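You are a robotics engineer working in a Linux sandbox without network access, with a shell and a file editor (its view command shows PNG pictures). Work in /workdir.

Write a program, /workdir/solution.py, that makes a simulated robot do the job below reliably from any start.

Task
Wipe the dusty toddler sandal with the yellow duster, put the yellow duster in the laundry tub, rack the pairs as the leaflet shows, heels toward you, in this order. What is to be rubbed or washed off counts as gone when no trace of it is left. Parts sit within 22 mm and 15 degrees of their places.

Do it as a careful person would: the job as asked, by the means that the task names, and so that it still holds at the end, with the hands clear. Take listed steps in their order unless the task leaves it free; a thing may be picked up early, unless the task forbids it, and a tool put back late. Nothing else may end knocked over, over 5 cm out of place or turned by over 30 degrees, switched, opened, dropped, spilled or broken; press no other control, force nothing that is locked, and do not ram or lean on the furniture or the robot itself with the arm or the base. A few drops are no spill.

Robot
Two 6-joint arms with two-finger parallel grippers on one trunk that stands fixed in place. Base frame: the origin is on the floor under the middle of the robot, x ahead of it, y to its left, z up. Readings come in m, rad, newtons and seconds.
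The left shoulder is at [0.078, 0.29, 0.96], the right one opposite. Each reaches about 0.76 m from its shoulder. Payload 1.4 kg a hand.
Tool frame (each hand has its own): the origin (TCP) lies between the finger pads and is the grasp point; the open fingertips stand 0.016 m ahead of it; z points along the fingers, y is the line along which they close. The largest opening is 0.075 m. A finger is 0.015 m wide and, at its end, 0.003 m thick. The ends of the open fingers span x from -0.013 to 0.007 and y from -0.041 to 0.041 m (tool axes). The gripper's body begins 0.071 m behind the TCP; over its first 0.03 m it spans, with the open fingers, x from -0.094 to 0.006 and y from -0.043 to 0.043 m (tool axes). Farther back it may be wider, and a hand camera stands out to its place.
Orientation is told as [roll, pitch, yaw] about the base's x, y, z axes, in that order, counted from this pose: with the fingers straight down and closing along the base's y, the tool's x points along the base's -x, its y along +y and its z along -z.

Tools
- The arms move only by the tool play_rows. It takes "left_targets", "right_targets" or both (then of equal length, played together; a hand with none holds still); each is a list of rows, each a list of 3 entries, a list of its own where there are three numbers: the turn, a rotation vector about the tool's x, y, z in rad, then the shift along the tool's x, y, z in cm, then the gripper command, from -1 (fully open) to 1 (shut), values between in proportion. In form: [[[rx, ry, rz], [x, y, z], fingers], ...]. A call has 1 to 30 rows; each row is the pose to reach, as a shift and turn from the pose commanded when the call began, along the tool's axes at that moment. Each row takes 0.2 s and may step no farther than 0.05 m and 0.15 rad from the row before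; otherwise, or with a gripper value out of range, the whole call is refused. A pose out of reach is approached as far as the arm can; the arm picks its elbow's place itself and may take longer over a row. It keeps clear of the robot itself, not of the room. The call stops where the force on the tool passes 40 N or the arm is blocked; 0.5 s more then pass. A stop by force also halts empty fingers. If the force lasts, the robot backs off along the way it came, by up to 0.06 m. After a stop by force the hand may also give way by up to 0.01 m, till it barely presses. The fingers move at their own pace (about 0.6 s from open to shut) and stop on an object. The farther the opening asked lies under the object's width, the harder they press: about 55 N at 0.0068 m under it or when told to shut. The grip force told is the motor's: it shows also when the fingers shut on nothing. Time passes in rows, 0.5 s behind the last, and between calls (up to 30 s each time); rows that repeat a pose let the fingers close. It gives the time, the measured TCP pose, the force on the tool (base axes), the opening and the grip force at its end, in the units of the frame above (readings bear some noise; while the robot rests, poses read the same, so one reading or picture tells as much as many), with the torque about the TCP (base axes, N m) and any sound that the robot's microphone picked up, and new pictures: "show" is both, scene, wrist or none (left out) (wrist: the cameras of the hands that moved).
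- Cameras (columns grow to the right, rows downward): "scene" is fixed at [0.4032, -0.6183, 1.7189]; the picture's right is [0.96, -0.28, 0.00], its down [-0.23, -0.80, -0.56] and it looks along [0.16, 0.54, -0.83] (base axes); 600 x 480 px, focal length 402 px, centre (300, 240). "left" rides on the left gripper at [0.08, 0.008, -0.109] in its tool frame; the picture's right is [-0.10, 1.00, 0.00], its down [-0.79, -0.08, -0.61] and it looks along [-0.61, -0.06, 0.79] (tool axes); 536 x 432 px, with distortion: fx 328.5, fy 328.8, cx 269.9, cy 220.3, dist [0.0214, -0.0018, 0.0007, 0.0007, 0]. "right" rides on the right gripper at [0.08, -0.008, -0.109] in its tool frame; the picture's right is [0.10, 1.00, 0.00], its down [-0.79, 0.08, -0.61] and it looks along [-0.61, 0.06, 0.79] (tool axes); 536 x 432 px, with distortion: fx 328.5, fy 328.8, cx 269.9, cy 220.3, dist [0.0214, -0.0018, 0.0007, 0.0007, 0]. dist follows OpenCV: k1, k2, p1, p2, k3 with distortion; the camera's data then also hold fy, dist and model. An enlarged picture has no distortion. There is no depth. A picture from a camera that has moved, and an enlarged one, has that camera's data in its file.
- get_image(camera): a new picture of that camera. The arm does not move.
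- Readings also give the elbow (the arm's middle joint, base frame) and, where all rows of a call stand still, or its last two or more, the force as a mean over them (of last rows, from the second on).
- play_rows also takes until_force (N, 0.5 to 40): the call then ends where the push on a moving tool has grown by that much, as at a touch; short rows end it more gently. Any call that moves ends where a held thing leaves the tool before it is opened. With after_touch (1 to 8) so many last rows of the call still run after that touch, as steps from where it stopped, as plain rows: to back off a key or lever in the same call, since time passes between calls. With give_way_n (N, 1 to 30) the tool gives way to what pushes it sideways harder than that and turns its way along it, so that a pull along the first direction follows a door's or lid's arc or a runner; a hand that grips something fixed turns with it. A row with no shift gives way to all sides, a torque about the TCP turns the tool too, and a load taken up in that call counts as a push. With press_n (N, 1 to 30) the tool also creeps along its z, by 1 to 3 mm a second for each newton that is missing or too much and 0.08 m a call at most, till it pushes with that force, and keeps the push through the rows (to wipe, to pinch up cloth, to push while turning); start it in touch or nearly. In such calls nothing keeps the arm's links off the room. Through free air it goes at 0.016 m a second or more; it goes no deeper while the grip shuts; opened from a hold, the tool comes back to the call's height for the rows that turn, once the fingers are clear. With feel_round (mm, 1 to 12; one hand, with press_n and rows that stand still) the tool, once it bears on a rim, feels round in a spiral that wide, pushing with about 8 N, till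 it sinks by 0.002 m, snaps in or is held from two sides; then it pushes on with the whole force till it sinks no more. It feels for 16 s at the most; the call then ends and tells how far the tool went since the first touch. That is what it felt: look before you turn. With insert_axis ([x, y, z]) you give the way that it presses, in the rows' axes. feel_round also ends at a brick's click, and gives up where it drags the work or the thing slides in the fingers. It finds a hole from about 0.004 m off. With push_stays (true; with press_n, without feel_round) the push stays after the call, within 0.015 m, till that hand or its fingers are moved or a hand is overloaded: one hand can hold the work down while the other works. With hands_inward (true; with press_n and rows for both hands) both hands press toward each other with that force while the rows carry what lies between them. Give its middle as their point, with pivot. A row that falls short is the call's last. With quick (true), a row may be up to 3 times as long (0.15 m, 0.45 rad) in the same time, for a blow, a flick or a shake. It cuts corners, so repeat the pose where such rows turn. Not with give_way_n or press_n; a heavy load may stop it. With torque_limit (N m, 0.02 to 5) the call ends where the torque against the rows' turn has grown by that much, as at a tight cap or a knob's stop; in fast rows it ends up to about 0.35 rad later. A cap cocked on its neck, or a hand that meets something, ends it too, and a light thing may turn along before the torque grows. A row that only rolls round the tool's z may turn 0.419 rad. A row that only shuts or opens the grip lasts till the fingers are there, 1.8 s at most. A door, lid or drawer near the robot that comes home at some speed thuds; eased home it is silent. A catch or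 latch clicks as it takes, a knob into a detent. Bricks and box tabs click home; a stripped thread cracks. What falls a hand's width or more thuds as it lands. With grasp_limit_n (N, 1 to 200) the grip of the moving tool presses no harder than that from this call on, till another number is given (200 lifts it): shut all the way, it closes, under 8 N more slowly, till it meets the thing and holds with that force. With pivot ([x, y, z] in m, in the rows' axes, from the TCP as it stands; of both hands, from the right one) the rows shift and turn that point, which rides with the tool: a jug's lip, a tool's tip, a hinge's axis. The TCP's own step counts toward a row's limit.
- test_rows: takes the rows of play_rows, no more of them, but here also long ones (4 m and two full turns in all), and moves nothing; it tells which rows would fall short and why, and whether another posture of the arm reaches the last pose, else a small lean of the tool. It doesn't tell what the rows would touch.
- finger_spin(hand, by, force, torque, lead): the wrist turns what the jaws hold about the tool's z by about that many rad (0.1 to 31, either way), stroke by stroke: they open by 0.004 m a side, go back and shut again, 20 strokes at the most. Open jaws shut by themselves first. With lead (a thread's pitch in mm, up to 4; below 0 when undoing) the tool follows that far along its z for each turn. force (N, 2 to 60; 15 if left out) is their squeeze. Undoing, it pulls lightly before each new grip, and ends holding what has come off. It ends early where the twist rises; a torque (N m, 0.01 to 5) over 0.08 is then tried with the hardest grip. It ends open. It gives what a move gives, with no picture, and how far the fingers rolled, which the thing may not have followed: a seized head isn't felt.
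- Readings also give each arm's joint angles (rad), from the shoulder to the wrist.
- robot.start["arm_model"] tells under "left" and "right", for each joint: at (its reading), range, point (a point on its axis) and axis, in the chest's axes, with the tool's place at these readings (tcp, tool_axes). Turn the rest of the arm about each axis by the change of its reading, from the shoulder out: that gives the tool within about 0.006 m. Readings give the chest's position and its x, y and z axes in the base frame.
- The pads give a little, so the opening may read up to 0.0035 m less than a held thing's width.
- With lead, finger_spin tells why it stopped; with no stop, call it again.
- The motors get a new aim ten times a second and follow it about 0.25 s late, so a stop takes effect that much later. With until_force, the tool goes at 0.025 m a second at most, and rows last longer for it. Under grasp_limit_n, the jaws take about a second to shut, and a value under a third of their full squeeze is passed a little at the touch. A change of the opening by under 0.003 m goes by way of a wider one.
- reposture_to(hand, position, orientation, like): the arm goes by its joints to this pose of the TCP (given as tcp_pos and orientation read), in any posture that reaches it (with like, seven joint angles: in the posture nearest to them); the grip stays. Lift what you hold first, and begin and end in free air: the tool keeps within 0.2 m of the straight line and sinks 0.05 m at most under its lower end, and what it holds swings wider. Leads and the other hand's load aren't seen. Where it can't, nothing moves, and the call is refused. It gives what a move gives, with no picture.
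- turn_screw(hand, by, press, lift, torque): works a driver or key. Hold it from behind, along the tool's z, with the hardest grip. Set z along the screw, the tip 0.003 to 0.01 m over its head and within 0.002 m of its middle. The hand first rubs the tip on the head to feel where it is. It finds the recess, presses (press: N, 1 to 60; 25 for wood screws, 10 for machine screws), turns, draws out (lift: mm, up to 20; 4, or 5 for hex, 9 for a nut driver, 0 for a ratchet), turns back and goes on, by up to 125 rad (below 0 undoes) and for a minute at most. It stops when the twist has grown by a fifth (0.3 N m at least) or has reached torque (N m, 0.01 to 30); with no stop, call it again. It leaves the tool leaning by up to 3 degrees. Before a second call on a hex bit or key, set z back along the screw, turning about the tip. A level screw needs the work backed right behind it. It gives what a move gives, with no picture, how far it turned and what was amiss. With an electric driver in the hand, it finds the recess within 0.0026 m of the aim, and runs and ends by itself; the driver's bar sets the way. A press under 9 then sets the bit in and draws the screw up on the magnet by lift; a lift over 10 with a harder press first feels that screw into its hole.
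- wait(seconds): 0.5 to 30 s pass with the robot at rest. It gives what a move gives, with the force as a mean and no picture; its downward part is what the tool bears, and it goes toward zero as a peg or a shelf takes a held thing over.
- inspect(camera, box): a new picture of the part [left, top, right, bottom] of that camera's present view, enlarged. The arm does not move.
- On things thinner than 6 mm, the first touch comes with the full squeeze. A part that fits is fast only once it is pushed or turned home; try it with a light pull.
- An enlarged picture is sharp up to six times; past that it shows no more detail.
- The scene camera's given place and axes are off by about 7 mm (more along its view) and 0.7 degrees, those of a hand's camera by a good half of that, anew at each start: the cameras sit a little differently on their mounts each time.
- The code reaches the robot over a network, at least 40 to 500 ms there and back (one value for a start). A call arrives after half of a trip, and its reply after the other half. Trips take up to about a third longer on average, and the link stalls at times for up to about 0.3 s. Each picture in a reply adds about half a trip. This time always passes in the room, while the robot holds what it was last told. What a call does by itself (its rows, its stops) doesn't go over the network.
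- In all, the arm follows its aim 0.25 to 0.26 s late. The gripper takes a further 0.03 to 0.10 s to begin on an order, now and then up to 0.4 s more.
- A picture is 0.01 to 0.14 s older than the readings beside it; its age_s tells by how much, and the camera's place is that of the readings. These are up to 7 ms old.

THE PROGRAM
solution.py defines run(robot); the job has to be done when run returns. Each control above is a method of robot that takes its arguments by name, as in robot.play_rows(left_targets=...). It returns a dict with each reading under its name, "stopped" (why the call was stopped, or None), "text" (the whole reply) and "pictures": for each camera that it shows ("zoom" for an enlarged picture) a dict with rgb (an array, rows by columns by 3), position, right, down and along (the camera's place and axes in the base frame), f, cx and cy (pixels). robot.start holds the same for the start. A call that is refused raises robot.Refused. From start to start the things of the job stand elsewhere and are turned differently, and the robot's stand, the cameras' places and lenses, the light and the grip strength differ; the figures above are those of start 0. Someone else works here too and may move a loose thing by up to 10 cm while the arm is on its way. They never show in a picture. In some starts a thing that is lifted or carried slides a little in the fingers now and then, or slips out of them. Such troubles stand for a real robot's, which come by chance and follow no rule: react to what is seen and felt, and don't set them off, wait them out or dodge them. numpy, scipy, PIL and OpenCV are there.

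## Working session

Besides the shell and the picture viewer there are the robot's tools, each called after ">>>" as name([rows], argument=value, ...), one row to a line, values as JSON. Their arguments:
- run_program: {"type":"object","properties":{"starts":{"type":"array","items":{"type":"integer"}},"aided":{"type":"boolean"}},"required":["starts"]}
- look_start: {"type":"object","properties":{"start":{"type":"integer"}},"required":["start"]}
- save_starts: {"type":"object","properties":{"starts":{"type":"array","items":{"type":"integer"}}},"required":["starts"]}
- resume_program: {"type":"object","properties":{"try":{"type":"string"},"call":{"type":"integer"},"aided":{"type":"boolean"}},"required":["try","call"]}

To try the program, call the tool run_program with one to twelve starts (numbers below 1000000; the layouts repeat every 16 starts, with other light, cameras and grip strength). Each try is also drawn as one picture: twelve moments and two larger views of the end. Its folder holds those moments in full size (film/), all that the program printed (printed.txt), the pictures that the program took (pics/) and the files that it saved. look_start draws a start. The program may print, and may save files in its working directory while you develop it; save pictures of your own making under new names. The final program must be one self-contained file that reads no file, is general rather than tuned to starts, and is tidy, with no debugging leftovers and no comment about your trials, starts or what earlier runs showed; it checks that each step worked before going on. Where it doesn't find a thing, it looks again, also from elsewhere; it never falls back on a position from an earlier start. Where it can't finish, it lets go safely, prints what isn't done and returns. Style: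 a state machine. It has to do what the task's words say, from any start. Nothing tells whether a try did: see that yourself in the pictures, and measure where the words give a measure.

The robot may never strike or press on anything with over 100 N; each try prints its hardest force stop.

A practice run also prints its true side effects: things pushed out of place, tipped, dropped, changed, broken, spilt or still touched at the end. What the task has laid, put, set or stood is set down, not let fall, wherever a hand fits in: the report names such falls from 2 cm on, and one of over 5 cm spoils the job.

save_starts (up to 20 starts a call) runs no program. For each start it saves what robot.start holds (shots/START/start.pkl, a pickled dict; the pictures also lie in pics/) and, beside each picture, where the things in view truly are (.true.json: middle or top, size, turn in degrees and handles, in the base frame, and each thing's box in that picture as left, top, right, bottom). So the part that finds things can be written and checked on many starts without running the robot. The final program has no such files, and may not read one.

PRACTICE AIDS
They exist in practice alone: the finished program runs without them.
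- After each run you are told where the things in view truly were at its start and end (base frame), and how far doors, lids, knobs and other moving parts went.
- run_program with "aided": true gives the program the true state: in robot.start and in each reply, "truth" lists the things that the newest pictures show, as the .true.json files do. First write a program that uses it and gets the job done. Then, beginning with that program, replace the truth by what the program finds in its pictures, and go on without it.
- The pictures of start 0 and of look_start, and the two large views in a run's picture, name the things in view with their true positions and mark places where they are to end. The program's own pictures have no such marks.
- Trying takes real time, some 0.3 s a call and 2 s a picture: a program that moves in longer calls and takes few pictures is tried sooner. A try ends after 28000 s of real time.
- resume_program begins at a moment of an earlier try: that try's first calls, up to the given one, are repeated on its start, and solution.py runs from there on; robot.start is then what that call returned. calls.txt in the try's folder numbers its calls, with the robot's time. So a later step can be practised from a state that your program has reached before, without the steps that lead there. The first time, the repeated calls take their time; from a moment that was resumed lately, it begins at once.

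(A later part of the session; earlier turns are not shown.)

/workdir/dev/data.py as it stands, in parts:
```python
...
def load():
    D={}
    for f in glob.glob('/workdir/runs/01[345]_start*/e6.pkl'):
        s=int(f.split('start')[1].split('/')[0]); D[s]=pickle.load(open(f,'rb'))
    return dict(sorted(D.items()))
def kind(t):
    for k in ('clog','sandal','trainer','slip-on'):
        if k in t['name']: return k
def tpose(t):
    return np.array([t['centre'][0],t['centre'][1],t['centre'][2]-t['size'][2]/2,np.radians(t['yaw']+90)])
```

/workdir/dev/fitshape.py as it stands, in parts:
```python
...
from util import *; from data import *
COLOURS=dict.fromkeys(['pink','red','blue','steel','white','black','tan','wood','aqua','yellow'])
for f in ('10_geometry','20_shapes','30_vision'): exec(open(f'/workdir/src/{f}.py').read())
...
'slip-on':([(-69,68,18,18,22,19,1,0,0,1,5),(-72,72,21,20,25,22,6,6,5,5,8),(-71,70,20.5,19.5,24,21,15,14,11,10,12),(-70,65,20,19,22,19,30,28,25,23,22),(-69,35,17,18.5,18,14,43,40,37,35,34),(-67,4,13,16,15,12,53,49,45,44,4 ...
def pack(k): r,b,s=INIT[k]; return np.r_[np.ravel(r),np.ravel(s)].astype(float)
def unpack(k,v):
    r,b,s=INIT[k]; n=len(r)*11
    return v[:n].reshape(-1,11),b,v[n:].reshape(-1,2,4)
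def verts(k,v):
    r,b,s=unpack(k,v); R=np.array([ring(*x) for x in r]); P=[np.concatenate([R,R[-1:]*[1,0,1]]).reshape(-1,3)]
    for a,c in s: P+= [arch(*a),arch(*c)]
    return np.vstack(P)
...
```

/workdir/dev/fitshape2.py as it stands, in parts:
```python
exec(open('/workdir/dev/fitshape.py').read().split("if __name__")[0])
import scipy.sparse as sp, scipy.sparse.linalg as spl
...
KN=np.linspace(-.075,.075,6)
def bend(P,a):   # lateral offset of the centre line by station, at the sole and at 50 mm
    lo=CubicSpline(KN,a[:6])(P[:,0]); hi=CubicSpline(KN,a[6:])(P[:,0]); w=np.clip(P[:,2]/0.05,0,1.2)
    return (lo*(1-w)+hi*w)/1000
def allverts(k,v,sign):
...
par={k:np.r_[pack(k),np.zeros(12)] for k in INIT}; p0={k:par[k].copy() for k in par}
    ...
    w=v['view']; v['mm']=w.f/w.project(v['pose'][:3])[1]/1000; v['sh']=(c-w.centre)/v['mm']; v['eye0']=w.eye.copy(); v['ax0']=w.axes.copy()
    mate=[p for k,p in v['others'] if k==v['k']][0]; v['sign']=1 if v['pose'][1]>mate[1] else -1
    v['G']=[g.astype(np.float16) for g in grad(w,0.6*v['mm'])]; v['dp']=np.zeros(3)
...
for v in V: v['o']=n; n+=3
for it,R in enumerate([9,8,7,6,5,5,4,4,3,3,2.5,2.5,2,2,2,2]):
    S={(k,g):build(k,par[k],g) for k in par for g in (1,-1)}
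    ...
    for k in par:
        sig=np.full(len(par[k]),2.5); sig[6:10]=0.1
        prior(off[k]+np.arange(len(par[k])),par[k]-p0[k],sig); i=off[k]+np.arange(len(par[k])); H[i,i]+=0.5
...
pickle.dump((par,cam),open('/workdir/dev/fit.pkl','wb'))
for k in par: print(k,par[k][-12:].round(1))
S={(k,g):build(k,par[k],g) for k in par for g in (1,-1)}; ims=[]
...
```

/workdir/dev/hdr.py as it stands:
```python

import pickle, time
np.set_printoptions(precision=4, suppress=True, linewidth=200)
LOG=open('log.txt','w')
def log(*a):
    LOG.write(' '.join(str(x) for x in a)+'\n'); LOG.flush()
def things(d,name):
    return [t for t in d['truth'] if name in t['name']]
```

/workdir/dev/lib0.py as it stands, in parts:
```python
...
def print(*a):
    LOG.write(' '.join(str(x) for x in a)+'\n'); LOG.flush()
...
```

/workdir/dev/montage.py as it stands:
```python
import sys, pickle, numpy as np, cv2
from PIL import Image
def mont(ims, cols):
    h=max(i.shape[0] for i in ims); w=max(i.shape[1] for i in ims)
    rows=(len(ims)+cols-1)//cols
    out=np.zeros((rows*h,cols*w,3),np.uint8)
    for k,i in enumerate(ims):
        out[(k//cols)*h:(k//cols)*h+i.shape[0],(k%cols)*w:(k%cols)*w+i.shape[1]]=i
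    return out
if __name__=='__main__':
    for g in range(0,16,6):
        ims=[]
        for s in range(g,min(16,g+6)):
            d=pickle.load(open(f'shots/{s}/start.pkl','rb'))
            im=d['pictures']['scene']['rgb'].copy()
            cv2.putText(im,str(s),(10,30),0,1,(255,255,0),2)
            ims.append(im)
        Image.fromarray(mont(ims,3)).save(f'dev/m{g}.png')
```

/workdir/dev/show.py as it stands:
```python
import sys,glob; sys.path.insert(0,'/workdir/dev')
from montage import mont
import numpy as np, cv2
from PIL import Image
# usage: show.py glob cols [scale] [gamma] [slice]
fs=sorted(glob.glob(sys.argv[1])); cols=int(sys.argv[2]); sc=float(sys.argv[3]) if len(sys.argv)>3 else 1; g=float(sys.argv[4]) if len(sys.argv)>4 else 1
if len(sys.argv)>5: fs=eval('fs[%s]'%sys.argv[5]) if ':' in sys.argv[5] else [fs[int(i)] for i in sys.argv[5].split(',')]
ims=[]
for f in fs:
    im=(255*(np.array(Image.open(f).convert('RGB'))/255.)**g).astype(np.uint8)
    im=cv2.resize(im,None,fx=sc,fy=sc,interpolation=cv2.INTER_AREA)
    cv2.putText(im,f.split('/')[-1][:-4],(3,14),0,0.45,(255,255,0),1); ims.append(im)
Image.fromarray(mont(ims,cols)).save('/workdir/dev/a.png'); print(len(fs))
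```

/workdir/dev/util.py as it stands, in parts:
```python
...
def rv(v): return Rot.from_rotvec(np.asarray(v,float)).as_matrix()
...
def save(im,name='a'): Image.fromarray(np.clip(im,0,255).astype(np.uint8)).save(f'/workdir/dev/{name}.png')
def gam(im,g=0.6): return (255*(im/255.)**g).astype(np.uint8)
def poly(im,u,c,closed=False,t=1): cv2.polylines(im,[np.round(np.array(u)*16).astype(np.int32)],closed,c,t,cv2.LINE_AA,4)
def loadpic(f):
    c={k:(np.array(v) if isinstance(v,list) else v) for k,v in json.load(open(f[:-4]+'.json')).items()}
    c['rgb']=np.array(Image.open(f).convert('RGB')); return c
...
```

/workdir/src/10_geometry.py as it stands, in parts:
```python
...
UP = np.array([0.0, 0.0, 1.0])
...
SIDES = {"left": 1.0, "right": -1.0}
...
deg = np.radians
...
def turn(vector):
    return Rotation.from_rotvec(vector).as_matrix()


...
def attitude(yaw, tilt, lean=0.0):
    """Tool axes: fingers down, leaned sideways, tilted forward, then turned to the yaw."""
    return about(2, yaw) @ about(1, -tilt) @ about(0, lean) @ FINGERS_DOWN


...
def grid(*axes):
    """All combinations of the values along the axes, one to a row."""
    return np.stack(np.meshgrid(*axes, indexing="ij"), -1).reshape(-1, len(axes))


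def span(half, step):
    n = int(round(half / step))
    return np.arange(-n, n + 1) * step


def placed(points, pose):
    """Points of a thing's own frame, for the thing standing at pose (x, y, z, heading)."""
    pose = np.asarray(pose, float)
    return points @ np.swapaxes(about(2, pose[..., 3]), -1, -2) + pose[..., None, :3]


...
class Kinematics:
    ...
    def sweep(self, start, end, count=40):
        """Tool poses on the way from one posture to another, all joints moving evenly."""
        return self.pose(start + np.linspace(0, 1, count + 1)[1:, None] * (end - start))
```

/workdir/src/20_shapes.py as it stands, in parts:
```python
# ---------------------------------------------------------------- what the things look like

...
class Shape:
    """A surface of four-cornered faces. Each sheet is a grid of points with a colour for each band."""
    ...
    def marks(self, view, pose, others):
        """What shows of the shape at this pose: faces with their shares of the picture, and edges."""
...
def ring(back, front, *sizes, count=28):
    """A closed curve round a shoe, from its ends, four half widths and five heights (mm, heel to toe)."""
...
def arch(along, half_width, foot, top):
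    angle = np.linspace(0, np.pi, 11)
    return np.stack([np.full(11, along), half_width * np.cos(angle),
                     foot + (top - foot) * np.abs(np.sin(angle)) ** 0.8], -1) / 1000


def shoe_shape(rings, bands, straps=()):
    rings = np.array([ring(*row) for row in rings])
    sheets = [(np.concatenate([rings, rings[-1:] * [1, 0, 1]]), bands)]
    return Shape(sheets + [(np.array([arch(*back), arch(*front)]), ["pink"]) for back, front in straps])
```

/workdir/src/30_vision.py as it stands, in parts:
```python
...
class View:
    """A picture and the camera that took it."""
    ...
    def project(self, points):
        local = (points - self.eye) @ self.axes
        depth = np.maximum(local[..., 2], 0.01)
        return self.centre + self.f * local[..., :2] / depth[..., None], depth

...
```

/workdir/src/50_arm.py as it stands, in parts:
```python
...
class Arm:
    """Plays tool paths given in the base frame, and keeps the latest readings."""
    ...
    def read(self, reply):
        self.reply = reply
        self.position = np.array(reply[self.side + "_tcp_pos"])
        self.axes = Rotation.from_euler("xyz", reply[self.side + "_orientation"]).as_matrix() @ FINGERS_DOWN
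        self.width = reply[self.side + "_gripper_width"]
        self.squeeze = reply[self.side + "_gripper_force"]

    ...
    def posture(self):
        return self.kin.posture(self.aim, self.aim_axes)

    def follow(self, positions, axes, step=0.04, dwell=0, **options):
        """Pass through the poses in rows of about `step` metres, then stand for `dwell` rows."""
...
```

View /workdir/dev/a.png

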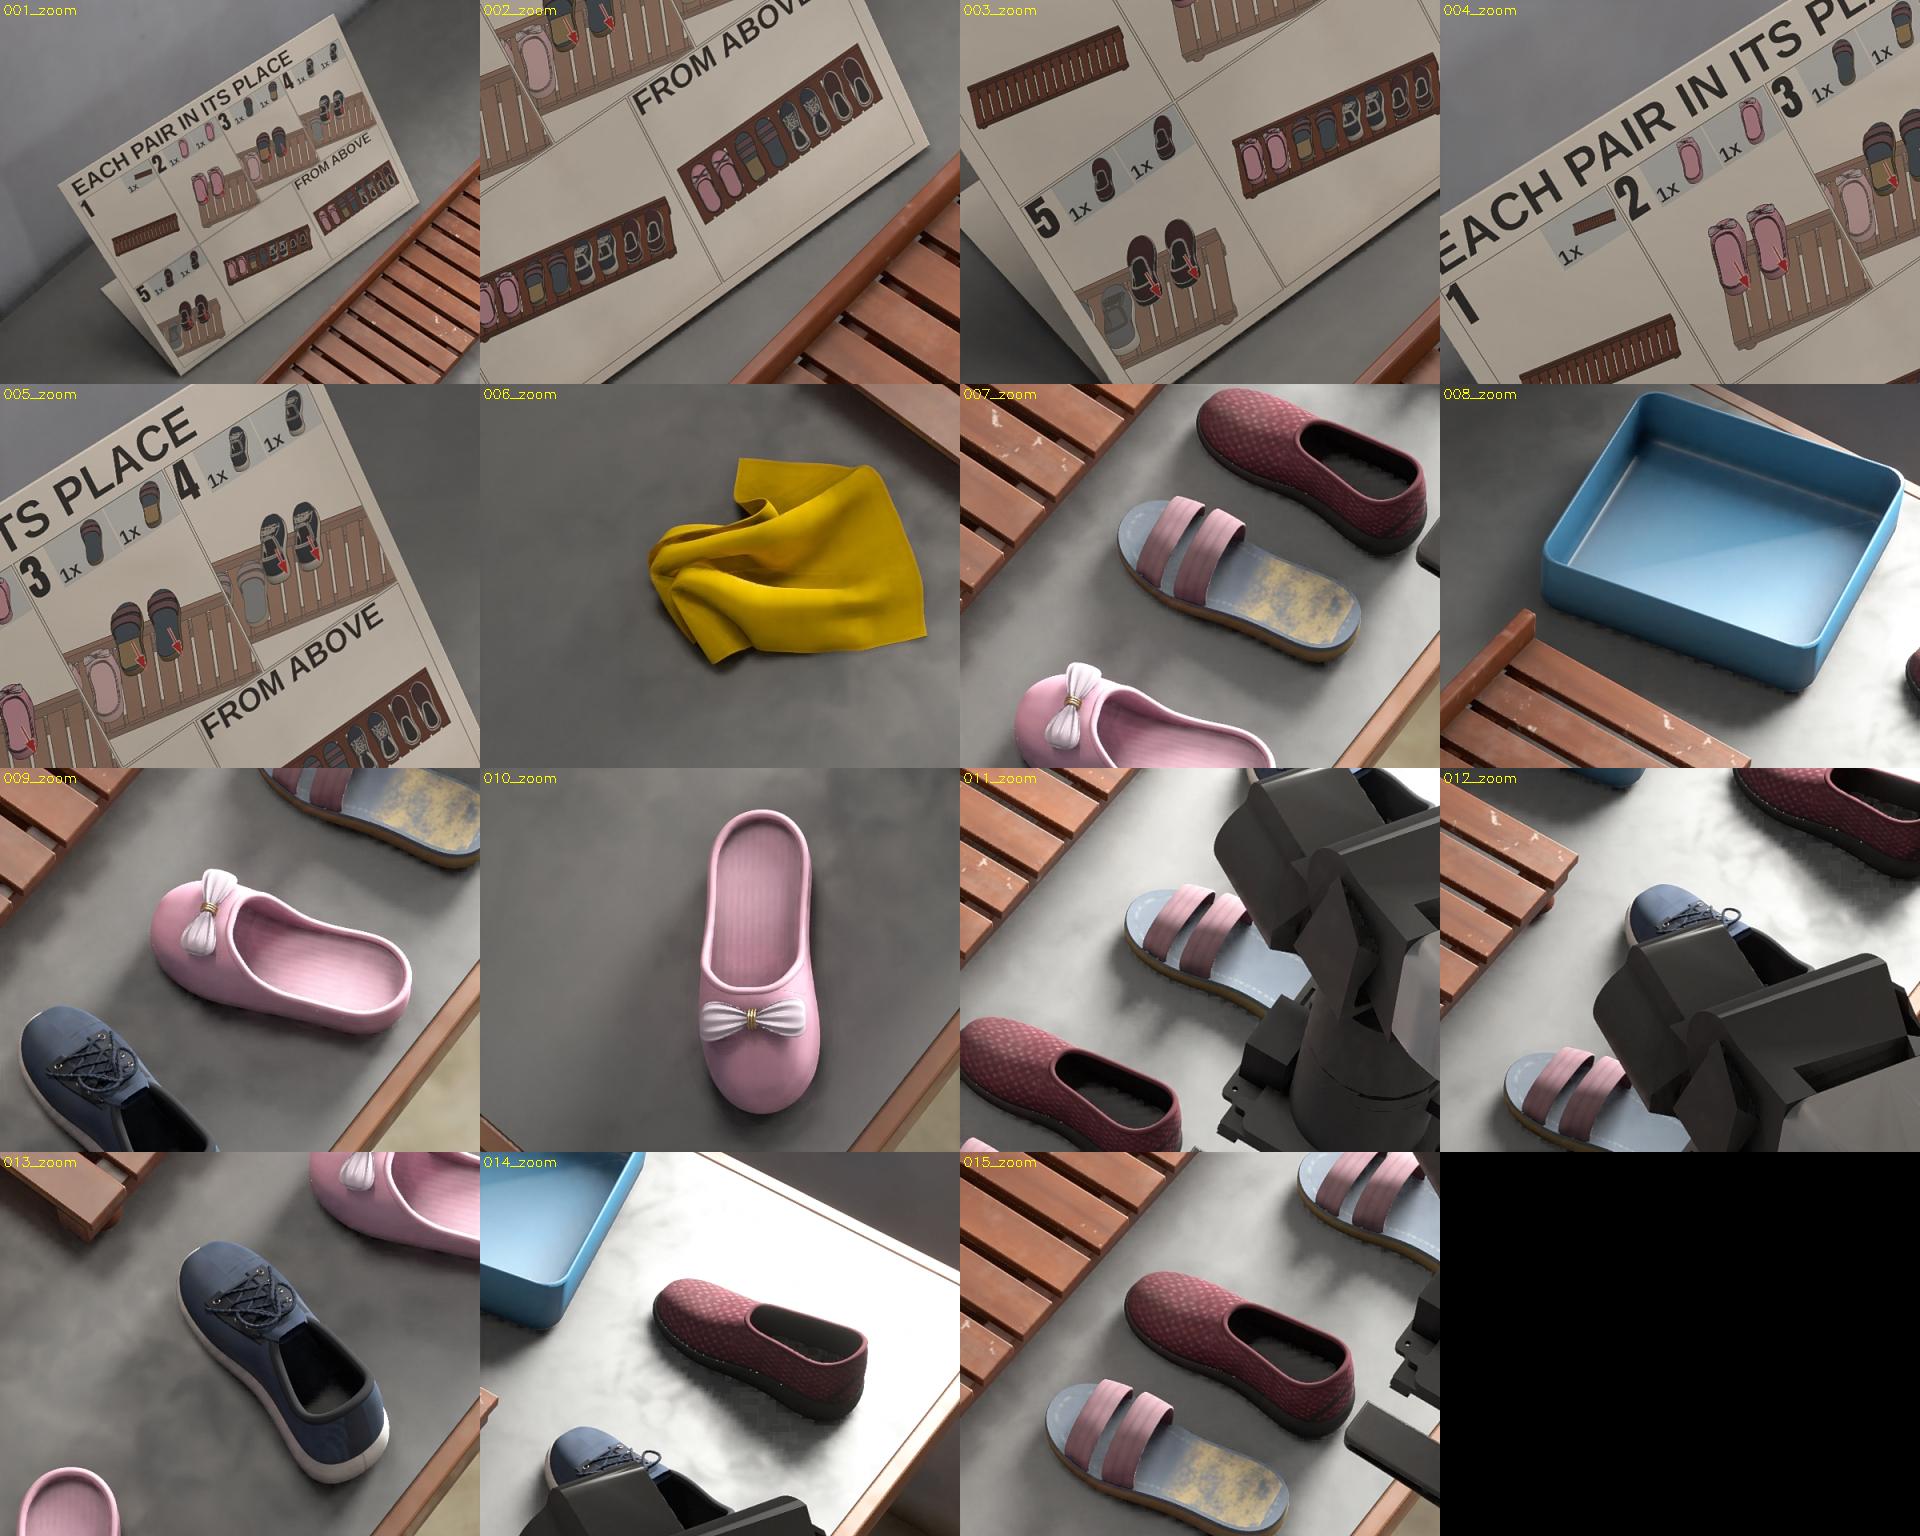

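```bash
cd /workdir && cat > /tmp/a.py <<'EOF'
import sys; sys.path.insert(0,'/workdir/dev')
from util import *; from data import *
D=load(); par,cam=pickle.load(open('/workdir/dev/fit.pkl','rb'))
def ray(s,u):
    c=D[s]['scene']; A=np.stack([c['right'],c['down'],c['along']],1)@rv(cam[s][3:]); return c['position']+cam[s][:3],A@np.array([(u[0]-c['cx'])/c['f'],(u[1]-c['cy'])/c['f'],1])
def tri(obs):
    A=[];b=[]
    for s,u in obs:
        o,d=ray(s,np.array(u)*1.25); d/=np.linalg.norm(d); P=np.eye(3)-np.outer(d,d); A.append(P); b.append(P@o)
    return np.linalg.lstsq(np.vstack(A),np.hstack(b),rcond=None)[0]
# leaflet corners: top-left, top-right, bottom-right, bottom-left in starts 0 and 8 (480px montage coordinates)
for a,b in zip([(326,78),(404,162),(338,222),(285,141)],[(76,913-768),(186,845-768),(219,915-768),(123,980-768)]): print(tri([(0,a),(8,b)]))
EOF
python3 /tmp/a.py
```

```text
[1.0649 0.3341 0.9544]
[ 1.0797 -0.1365  0.9294]
[ 0.9426 -0.1396  0.6207]
[0.9427 0.3243 0.6545]
```

```bash
cd /workdir && cat >> /tmp/a.py <<'EOF'
for s,L in ((0,[(338,222),(285,141)]),(8,[(219,147),(123,212)])):
  for u in L:
    o,d=ray(s,np.array(u)*1.25); print(s,o+d*(0.74-o[2])/d[2])
EOF
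python3 /tmp/a.py
cat > dev/e7.py <<'EOF'
def run(robot):
    A={h:Arm(robot,h) for h in SIDES}
    for a in A.values(): a.follow(*a.kin.sweep(a.posture,a.rest))
    a=A['right']; R=attitude(deg(5),deg(35)); p=np.array([0.62,-0.06,0.93])
    a.follow(*a.kin.sweep(a.posture,a.kin.posture(p,R)),show='wrist',dwell=2)
    for x in (120,200,280,360):
        for y in (90,160): robot.inspect(camera='right',box=[x,y,x+100,y+80])
EOF
cat src/10_geometry.py src/50_arm.py dev/hdr.py dev/e7.py > solution.py
```

```text
[1.0649 0.3341 0.9544]
[ 1.0797 -0.1365  0.9294]
[ 0.9426 -0.1396  0.6207]
[0.9427 0.3243 0.6545]
0 [ 0.8895 -0.1905  0.74  ]
0 [0.8473 0.2221 0.74  ]
8 [ 0.8709 -0.0661  0.74  ]
8 [0.9513 0.3481 0.74  ]
```

>>> run_program(starts=[8])

```text
start 8: the program ran to its end; ended at 12 s after 11 calls; force stops 0; side effects: none; picture: runs/016_start8/film.png
truly, at the start (base frame, m): yellow duster middle [0.732, 0.449, 0.751]; dusty toddler sandal middle [0.535, 0.102, 0.763], turned -82.0 degrees; tub top [0.76, -0.406, 0.744], turned -79.0 degrees; toddler clog middle [0.512, 0.219, 0.765], turned -70.0 degrees; toddler clog middle [0.519, 0.503, 0.765], turned 40.0 degrees; toddler sandal middle [0.517, -0.116, 0.763], turned -88.0 degrees; toddler trainer middle [0.53, -0.243, 0.775], turned -108.0 degrees; toddler trainer middle [0.524, 0.337, 0.775], turned -106.0 degrees; toddler slip-on middle [0.541, -0.403, 0.767], turned -90.0 degrees; toddler slip-on middle [0.545, 0.019, 0.767], turned -90.0 degrees
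truly, at the end (base frame, m): yellow duster middle [0.732, 0.449, 0.751]; dusty toddler sandal middle [0.535, 0.102, 0.763], turned -82.0 degrees; tub top [0.76, -0.406, 0.744], turned -79.0 degrees; toddler clog middle [0.512, 0.219, 0.765], turned -70.0 degrees; toddler clog middle [0.519, 0.503, 0.765], turned 40.0 degrees; toddler sandal middle [0.517, -0.116, 0.763], turned -88.0 degrees; toddler trainer middle [0.53, -0.243, 0.775], turned -108.0 degrees; toddler trainer middle [0.524, 0.337, 0.775], turned -106.0 degrees; toddler slip-on middle [0.541, -0.403, 0.767], turned -90.0 degrees; toddler slip-on middle [0.545, 0.019, 0.767], turned -90.0 degrees; toddler shoe rack middle [0.721, 0.05, 0.771], turned -90.0 degrees; laundry tub middle [0.76, -0.406, 0.762], turned -79.0 degrees; leaflet middle [0.982, 0.148, 0.873], turned -99.0 degrees
```

```bash
cd /workdir && ls runs/016_start8/pics | head -40; python3 dev/show.py 'runs/016_start8/pics/*.png' 4 0.7 0.8 3:
```

```text
000_left.json
000_left.png
000_right.json
000_right.png
000_scene.json
000_scene.png
004_right.json
004_right.png
005_zoom.json
005_zoom.png
007_zoom.json
007_zoom.png
008_zoom.json
008_zoom.png
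009_zoom.json
009_zoom.png
010_zoom.json
010_zoom.png
011_zoom.json
011_zoom.png
012_zoom.json
012_zoom.png
013_zoom.json
013_zoom.png
9
```

View /workdir/dev/a.png

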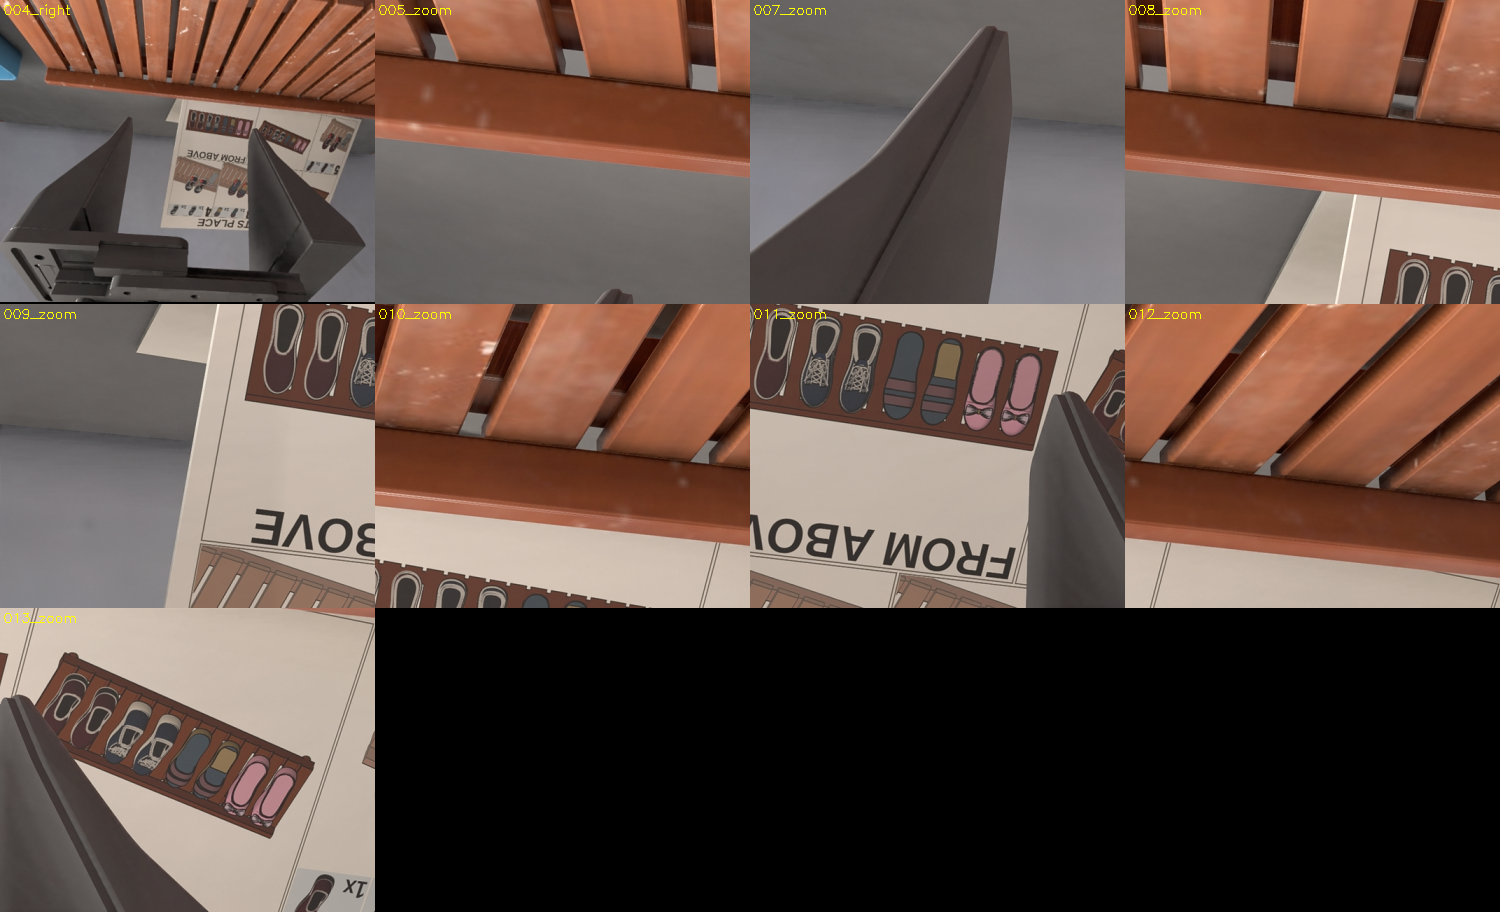

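```bash
cd /workdir && cat > /tmp/a.py <<'EOF'
import sys; sys.path.insert(0,'/workdir/dev')
from util import *
a=loadpic('runs/016_start8/pics/009_zoom.png'); b=loadpic('runs/016_start8/pics/011_zoom.png'); c=loadpic('runs/016_start8/pics/008_zoom.png')
W=1100;H=800; can=np.zeros((H,W,3),np.float32)
for p in (c,a,b):
    M=np.array([[1,0,a['cx']-p['cx']],[0,1,a['cy']-p['cy']+200]],float)
    im=cv2.warpAffine(p['rgb'].astype(np.float32),M,(W,H),flags=cv2.INTER_CUBIC); m=cv2.warpAffine(np.pad(np.ones((p['rgb'].shape[0]-4,p['rgb'].shape[1]-4)),2),M,(W,H))>0.99
    can[m]=im[m]*(200/np.percentile(p['rgb'],80))
sx=a['cx']-b['cx']; 
# corners: far-left(clog toe), far-right, near-right, near-left
src=np.float32([[(1032-750)/.7+sx,(451-304)/.7+200],[(245)/.7,(400-304)/.7+200],[(1389-1125)/.7+0,250/.7+200+a['cy']-c['cy']],[(1058-750)/.7+sx,(351-304)/.7+200]])
src[2,0]+=a['cx']-c['cx']
dst=np.float32([[0,0],[600,0],[600,172],[0,172]])*3+30
out=cv2.warpPerspective(can,cv2.getPerspectiveTransform(src,dst),(1860,576),flags=cv2.INTER_CUBIC)
out=gam(np.clip(out,0,255),0.7).copy()
for y in (.255,.185,.108,.038,-.038,-.108,-.185,-.255):
    x=30+3*(300-1000*y); poly(out,[(x,0),(x,576)],(0,255,0))
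save(out)
EOF
python3 /tmp/a.py
```

```text
(no output)
```

View /workdir/dev/a.png

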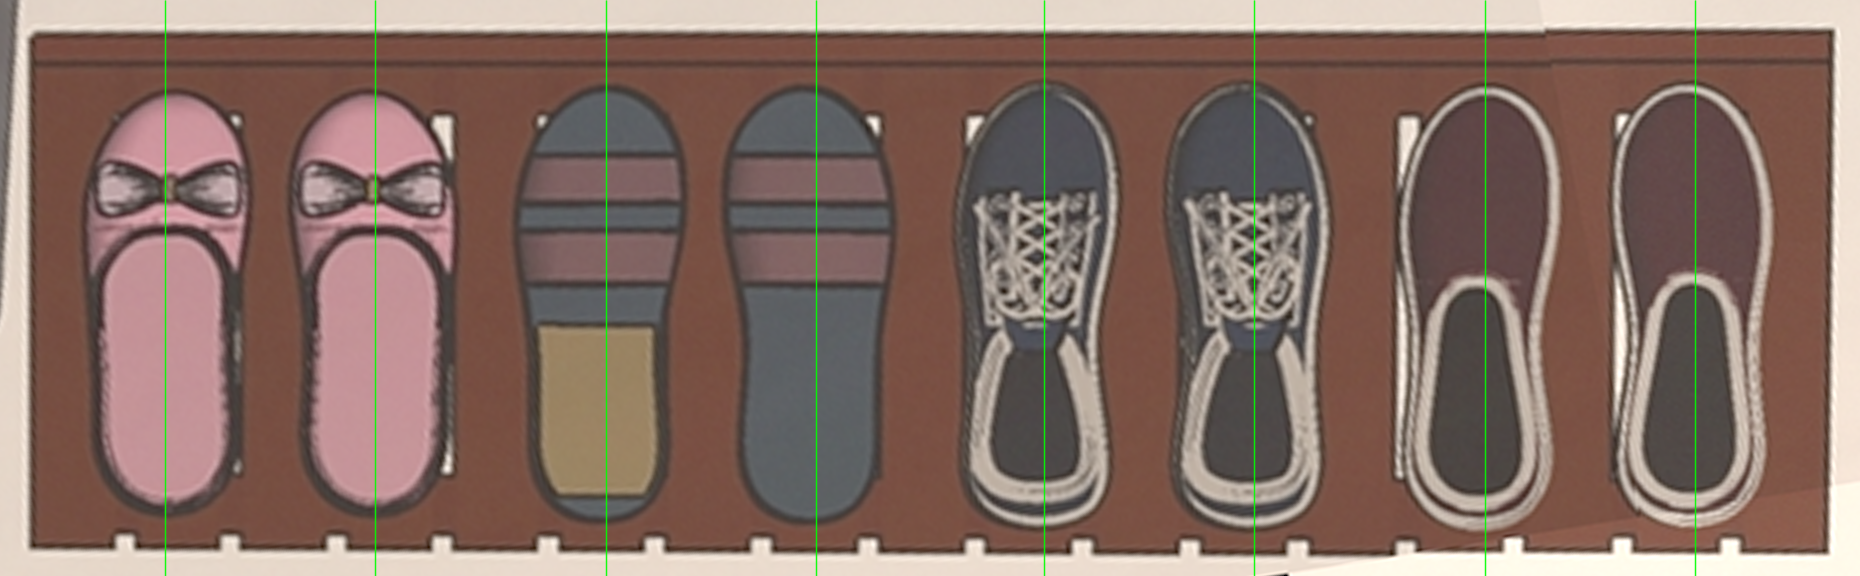

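```bash
cd /workdir
python3 - <<'EOF'
s=open('/workdir/dev/fitshape.py').read()
a=s.index("INIT={"); b=s.index("def pack")
s=s[:a]+'''INIT={
'clog':([(-68,67,20,20,25,24,0,0,0,0,2),(-70,70,23,22.5,27,25,12,12,12,13,15),(-70,64,22.5,22.5,26,23,21,20,22,26,30),(-70,46,21,22,24,21,25,24,25,35,42),(-68,23,17,20,21,19,27,26,26,33,47)],['pink']*4+['lining'],[]),
'sandal':([(-69,69,20,20,25,22,0,0,0,0,3),(-72,72,22.5,22.5,27.5,24,6,6,6,6,8),(-72,72,22.5,22.5,27.5,24,12,12,11,11,12),(-70,70,21,21,26,23,16,15,14,13,15)],['tan','tan','steel','steel'],[((8,26,13,46),(26,27,13,44)),((34,27,13,41),(52,23,13,36))]),
'trainer':([(-71,68,20,19,23,20,1,0,0,1,7),(-73,73,22,21,26,23,9,8,7,7,11),(-72,72,21,20,25,22,21,20,16,13,16),(-71,64,20,20,23,20,38,36,31,28,29),(-69,28,17,19,17,13,57,50,47,47,46),(-64,-12,12,15,14,11,68,60,55,57,64)],['white','white','blue','blue','blue','black'],[]),
'slip-on':([(-70,69,19,18,23,20,1,0,0,1,5),(-72,72,21,20,25,22,14,13,11,10,12),(-70,65,20,19,22,19,30,28,25,23,24),(-69,35,17,18.5,18,14,46,43,39,37,37),(-65,4,12,15,14,11,54,50,46,45,47)],['black','red','red','red','black'],[])}
'''+s[b:]
s=s.replace("['pink','red',","['pink','lining','red',")
open('/workdir/dev/fitshape.py','w').write(s)
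s=open('/workdir/dev/fitshape2.py').read()
s=s.replace("    return (lo*(1-w)+hi*w)/1000","    return CubicSpline(KN,[.3,.2,1.2,1.1,-1,-2.1])(P[:,0])/1000")
s=s.replace("v['sign']=1 if v['pose'][1]>mate[1] else -1","v['sign']=1 if (v['pose'][1]>mate[1])==(v['k']=='sandal') else -1")
s=s.replace("for it,R in enumerate([9,8,7,6,5,5,4,4,3,3,2.5,2.5,2,2,2,2]):","cam=pickle.load(open('/workdir/dev/fit.pkl','rb'))[1]\nfor it,R in enumerate([5,5,4,4,3,3,2.5,2.5,2,2,2]):")
s=s.replace("sig=np.full(len(par[k]),2.5); sig[6:10]=0.1","sig=np.full(len(par[k]),1.0); sig[6:10]=0.1")
s=s.replace("for k in par: print(k,par[k][-12:].round(1))","for k in par: r,b,s=unpack(k,par[k][:-12]); print(k,np.round(r).astype(int).tolist(),np.round(s).astype(int).tolist())")
open('/workdir/dev/fitshape2.py','w').write(s)
EOF
time python3 dev/fitshape2.py
```

```text
0 [0.526 0.497 0.486 0.45 ]
1 [0.632 0.68  0.606 0.549]
2 [0.676 0.717 0.649 0.623]
3 [0.688 0.724 0.659 0.657]
4 [0.698 0.732 0.664 0.674]
5 [0.701 0.732 0.666 0.68 ]
6 [0.703 0.733 0.666 0.684]
7 [0.701 0.733 0.665 0.685]
8 [0.701 0.732 0.664 0.687]
9 [0.699 0.728 0.662 0.685]
10 [0.699 0.727 0.661 0.684]
clog [[-67, 69, 21, 22, 25, 24, 0, 0, 0, 0, 3], [-71, 71, 24, 24, 28, 26, 12, 12, 12, 13, 15], [-70, 66, 23, 24, 26, 25, 21, 20, 22, 27, 31], [-71, 46, 21, 23, 25, 24, 24, 25, 26, 37, 43], [-68, 24, 21, 22, 22, 20, 25, 25, 25, 33, 49]] []
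sandal [[-69, 69, 22, 21, 26, 25, 0, 0, 0, 0, 3], [-73, 72, 23, 22, 28, 24, 6, 6, 6, 6, 8], [-71, 72, 23, 23, 27, 26, 12, 14, 12, 10, 14], [-72, 70, 22, 22, 25, 23, 17, 17, 14, 12, 15]] [[[6, 26, 12, 47], [25, 28, 12, 44]], [[33, 28, 13, 38], [50, 24, 13, 34]]]
trainer [[-72, 67, 23, 20, 24, 19, 1, 0, 0, 1, 8], [-74, 72, 22, 21, 25, 22, 9, 8, 7, 8, 11], [-71, 72, 22, 19, 24, 23, 23, 22, 16, 11, 14], [-71, 65, 20, 20, 22, 20, 38, 36, 32, 26, 28], [-68, 27, 18, 19, 18, 12, 57, 50, 48, 46, 45], [-64, -11, 14, 18, 15, 13, 70, 61, 56, 59, 63]] []
slip-on [[-71, 68, 21, 19, 24, 19, 1, 0, 0, 1, 6], [-73, 72, 21, 19, 23, 22, 14, 17, 12, 10, 13], [-70, 66, 20, 19, 21, 19, 30, 28, 25, 22, 24], [-69, 34, 18, 18, 16, 12, 46, 44, 39, 34, 36], [-64, 7, 16, 17, 14, 12, 55, 46, 44, 41, 42]] []
clog [6, 7, 8, 2, 9, 7, 8, 7, 14, 6, 7, 4, 8, 5, 9, 6, 11, 7, 4, 7, 9, 7, 8, 0, 9, 3, 3, 5, 6, 6, 11, 5]
sandal [12, 10, 9, 4, 6, 9, 7, 9, 10, 5, 9, 7, 11, 7, 7, 10, 13, 7, 9, 12, 10, 5, 5, 5, 4, 5, 2, 7, 11, 5, 10, 4]
trainer [4, 9, 4, 2, 6, 9, 3, 13, 11, 8, -1, 12, 11, 1, 8, 8, 7, 3, 5, 9, 3, 5, 4, 0, 9, 2, -2, 6, 9, 3, 4, 7]
slip-on [5, 6, 5, 6, 5, 9, 4, 5, 5, 4, 3, 10, 7, 5, 2, 9, 7, 3, 7, 7, 7, 0, 5, 4, 4, -1, 5, 6, 5, 2, 7, 3]
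real	0m59.915s
user	1m17.349s
sys	0m4.852s
```

View /workdir/dev/a.png

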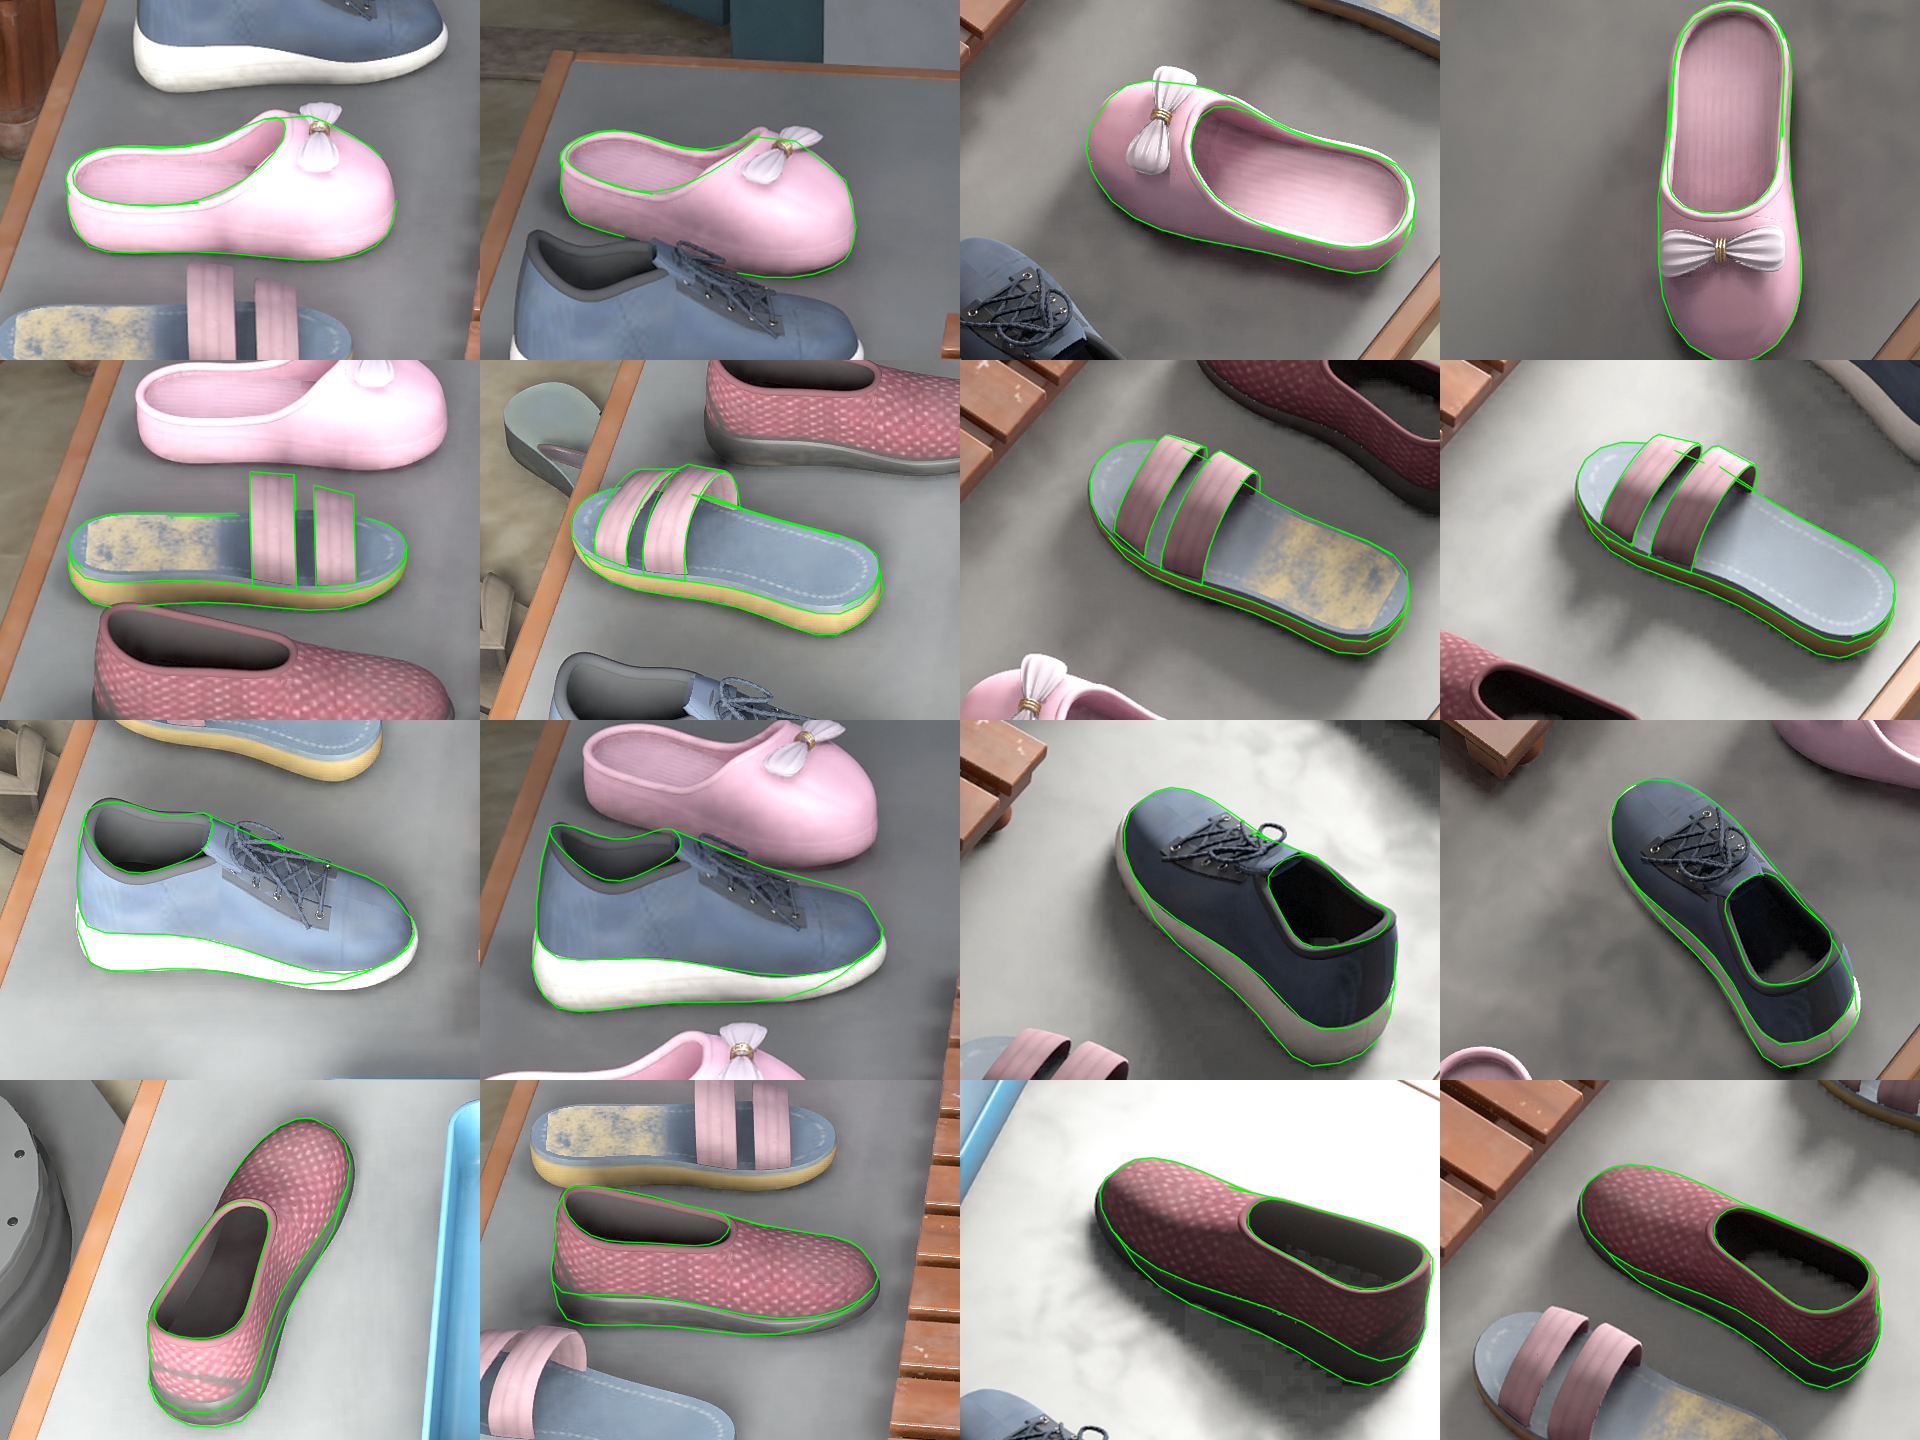

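```bash
cd /workdir && python3 - <<'EOF'
import pickle,numpy as np,sys
sys.path.insert(0,'dev')
s=open('src/20_shapes.py').read()
a=s.index("def shoe_shape")
s=s[:a]+'''def shoe_shape(kind, foot):
    """The surface of a shoe, toe along x. A left shoe (foot 1) curves to the right, its mate to the left."""
    rings = np.array([ring(*row) for row in kind.rings])
    sheets = [(np.concatenate([rings, rings[-1:] * [1, 0, 1]]), kind.bands)]
    sheets += [(np.array([arch(*back), arch(*front)]), ["pink"]) for back, front in kind.straps]
    curve = CubicSpline(np.linspace(-0.075, 0.075, 6), np.array([0.3, 0.2, 1.2, 1.1, -1.0, -2.1]) / 1000)
    for sheet, _ in sheets:
        sheet[..., 1] += foot * curve(sheet[..., 0])
    return Shape(sheets)


def rack_shape():
    slats = [(grid(np.linspace(-0.086, 0.075, 5), middle + span(0.0145, 0.029 / 2)[::2], [RACK_TOP]).reshape(5, 2, 3),
              ["wood"] * 4) for middle in span(0.285, 0.285 / 8)]
    profile = ((0.075, RACK_TOP), (0.075, 0.062), (0.086, 0.062), (0.086, RACK_TOP))
    rail = np.array([[(x, y, z) for y in span(0.3, 0.05)] for x, z in profile])
    return Shape(slats + [(rail, ["wood"] * 3)])


def tub_shape():
    angle = np.linspace(0, 2 * np.pi, 41)
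    outline = np.stack([np.cos(angle), np.sin(angle), 0 * angle], -1)
    outline /= (outline ** 14).sum(1, keepdims=True) ** (1 / 14)
    levels = ((0.95, 0.0), (1.0, 0.044), (0.93, 0.004), (0.5, 0.004), (0.0, 0.004))
    return Shape([(np.array([outline * [0.097, 0.09, 0] * size + z * UP for size, z in levels]), ["aqua"] * 4)])


'''
open('src/20_shapes.py','w').write(s)
exec(open('dev/fitshape.py').read().split("def verts")[0].split("INIT={")[0].split('COLOURS')[0])
src=open('dev/fitshape.py').read(); exec(src[src.index("INIT={"):src.index("def verts")])
par=pickle.load(open('dev/fit.pkl','rb'))[0]
H={'clog':(25,47),'sandal':(16,44),'trainer':(40,42.5),'slip-on':(30,43.5)}
out='''# ---------------------------------------------------------------- the things of the job

TABLE = 0.74
RACK_TOP = 0.04

# A kind of shoe: curves round it from the sole up (see ring), the colours between them, its straps (see arch),
# and how high above the sole the fingers take it.
Kind = namedtuple("Kind", "rings bands straps grip_height")
KINDS = {
'''
for k in par:
    r,b,st=unpack(k,par[k][:-12]); r=np.round(r).astype(int); st=np.round(st).astype(int)
    out+=f'    "{k}": Kind(\n        ['+',\n         '.join(str(tuple(x)) for x in r.tolist())+'],\n        '+str(b).replace("'",'"')+', '+str([tuple(map(tuple,x)) for x in st.tolist()])+f', {H[k][0]/1000}),\n'
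out+='''}

# The leaflet's steps in their order: kind, foot (1 left, -1 right), place to the left of the rack's middle.
LEAFLET = [("clog", 1, 0.255), ("clog", -1, 0.185), ("sandal", 1, 0.108), ("sandal", -1, 0.038),
           ("trainer", 1, -0.038), ("trainer", -1, -0.108), ("slip-on", 1, -0.185), ("slip-on", -1, -0.255)]

COLOURS=dict.fromkeys(['pink','lining','red','blue','steel','white','black','tan','wood','aqua','yellow'])


'''
open('src/05_things.py','w').write(out)
g=open('src/10_geometry.py').read(); i=g.index('# ------')
open('src/00_head.py','w').write('from collections import namedtuple\n\n'+g[:i]); open('src/10_geometry.py','w').write(g[i:])
EOF
cat > dev/env.py <<'EOF'
import sys,os; sys.path.insert(0,'/workdir/dev')
from util import *; from data import *
def _load(upto):
    code=''.join(open(f).read() for f in sorted(glob.glob('/workdir/src/*.py')) if os.path.basename(f)<upto)
    open('/tmp/src_all.py','w').write(code); return compile(code,'/tmp/src_all.py','exec')
exec(_load(globals().get('UPTO','4')))
CAM=pickle.load(open('/workdir/dev/fit.pkl','rb'))[1]
def true_view(pic,s):
    v=View(pic); v.eye=v.eye+CAM[s][:3]; v.axes=v.axes@turn(CAM[s][3:]); return v
def true_shoes(truth):
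    T=[t for t in truth if kind(t)]; out=[]
    for t in T:
        mate=[o for o in T if o is not t and kind(o)==kind(t)]
        foot=1 if (not mate or (t['centre'][1]>mate[0]['centre'][1])==(kind(t)=='sandal')) else -1
        out.append((kind(t),foot,tpose(t)))
    return out
def true_rack(d):
    r=np.round((d['rack'][:2]-[.721,.05])/.05)*.05+[.721,.05]; return np.array([r[0],r[1],.74,0])
def true_tub(truth):
    t=[t for t in truth if t['name']=='tub'][0]; return np.array([*t['top'][:2],.74,np.radians(t['yaw']+90)])
NONE=np.zeros((0,3,3))
def outline(im,view,shape,pose,col=(0,255,0),others=NONE):
    u=view.project(placed(shape.points,pose))[0]
    for e in shape.marks(view,pose,others)[2]: poly(im,u[e],col)
    return im
EOF
cat > /tmp/a.py <<'EOF'
exec(open('/workdir/dev/env.py').read())
D=load(); R=rack_shape(); T=tub_shape(); ims=[]
for s,i in ((0,1),(5,1),(8,1),(8,0),(11,1),(13,1)):
    v=true_view(D[s]['halves'][i],s); im=gam(v.rgb,.7).copy(); outline(im,v,R,true_rack(D[s])); outline(im,v,T,true_tub(D[s]['truth'])); ims.append(im)
save(mont(ims,3))
EOF
python3 /tmp/a.py
```

```text
(no output)
```

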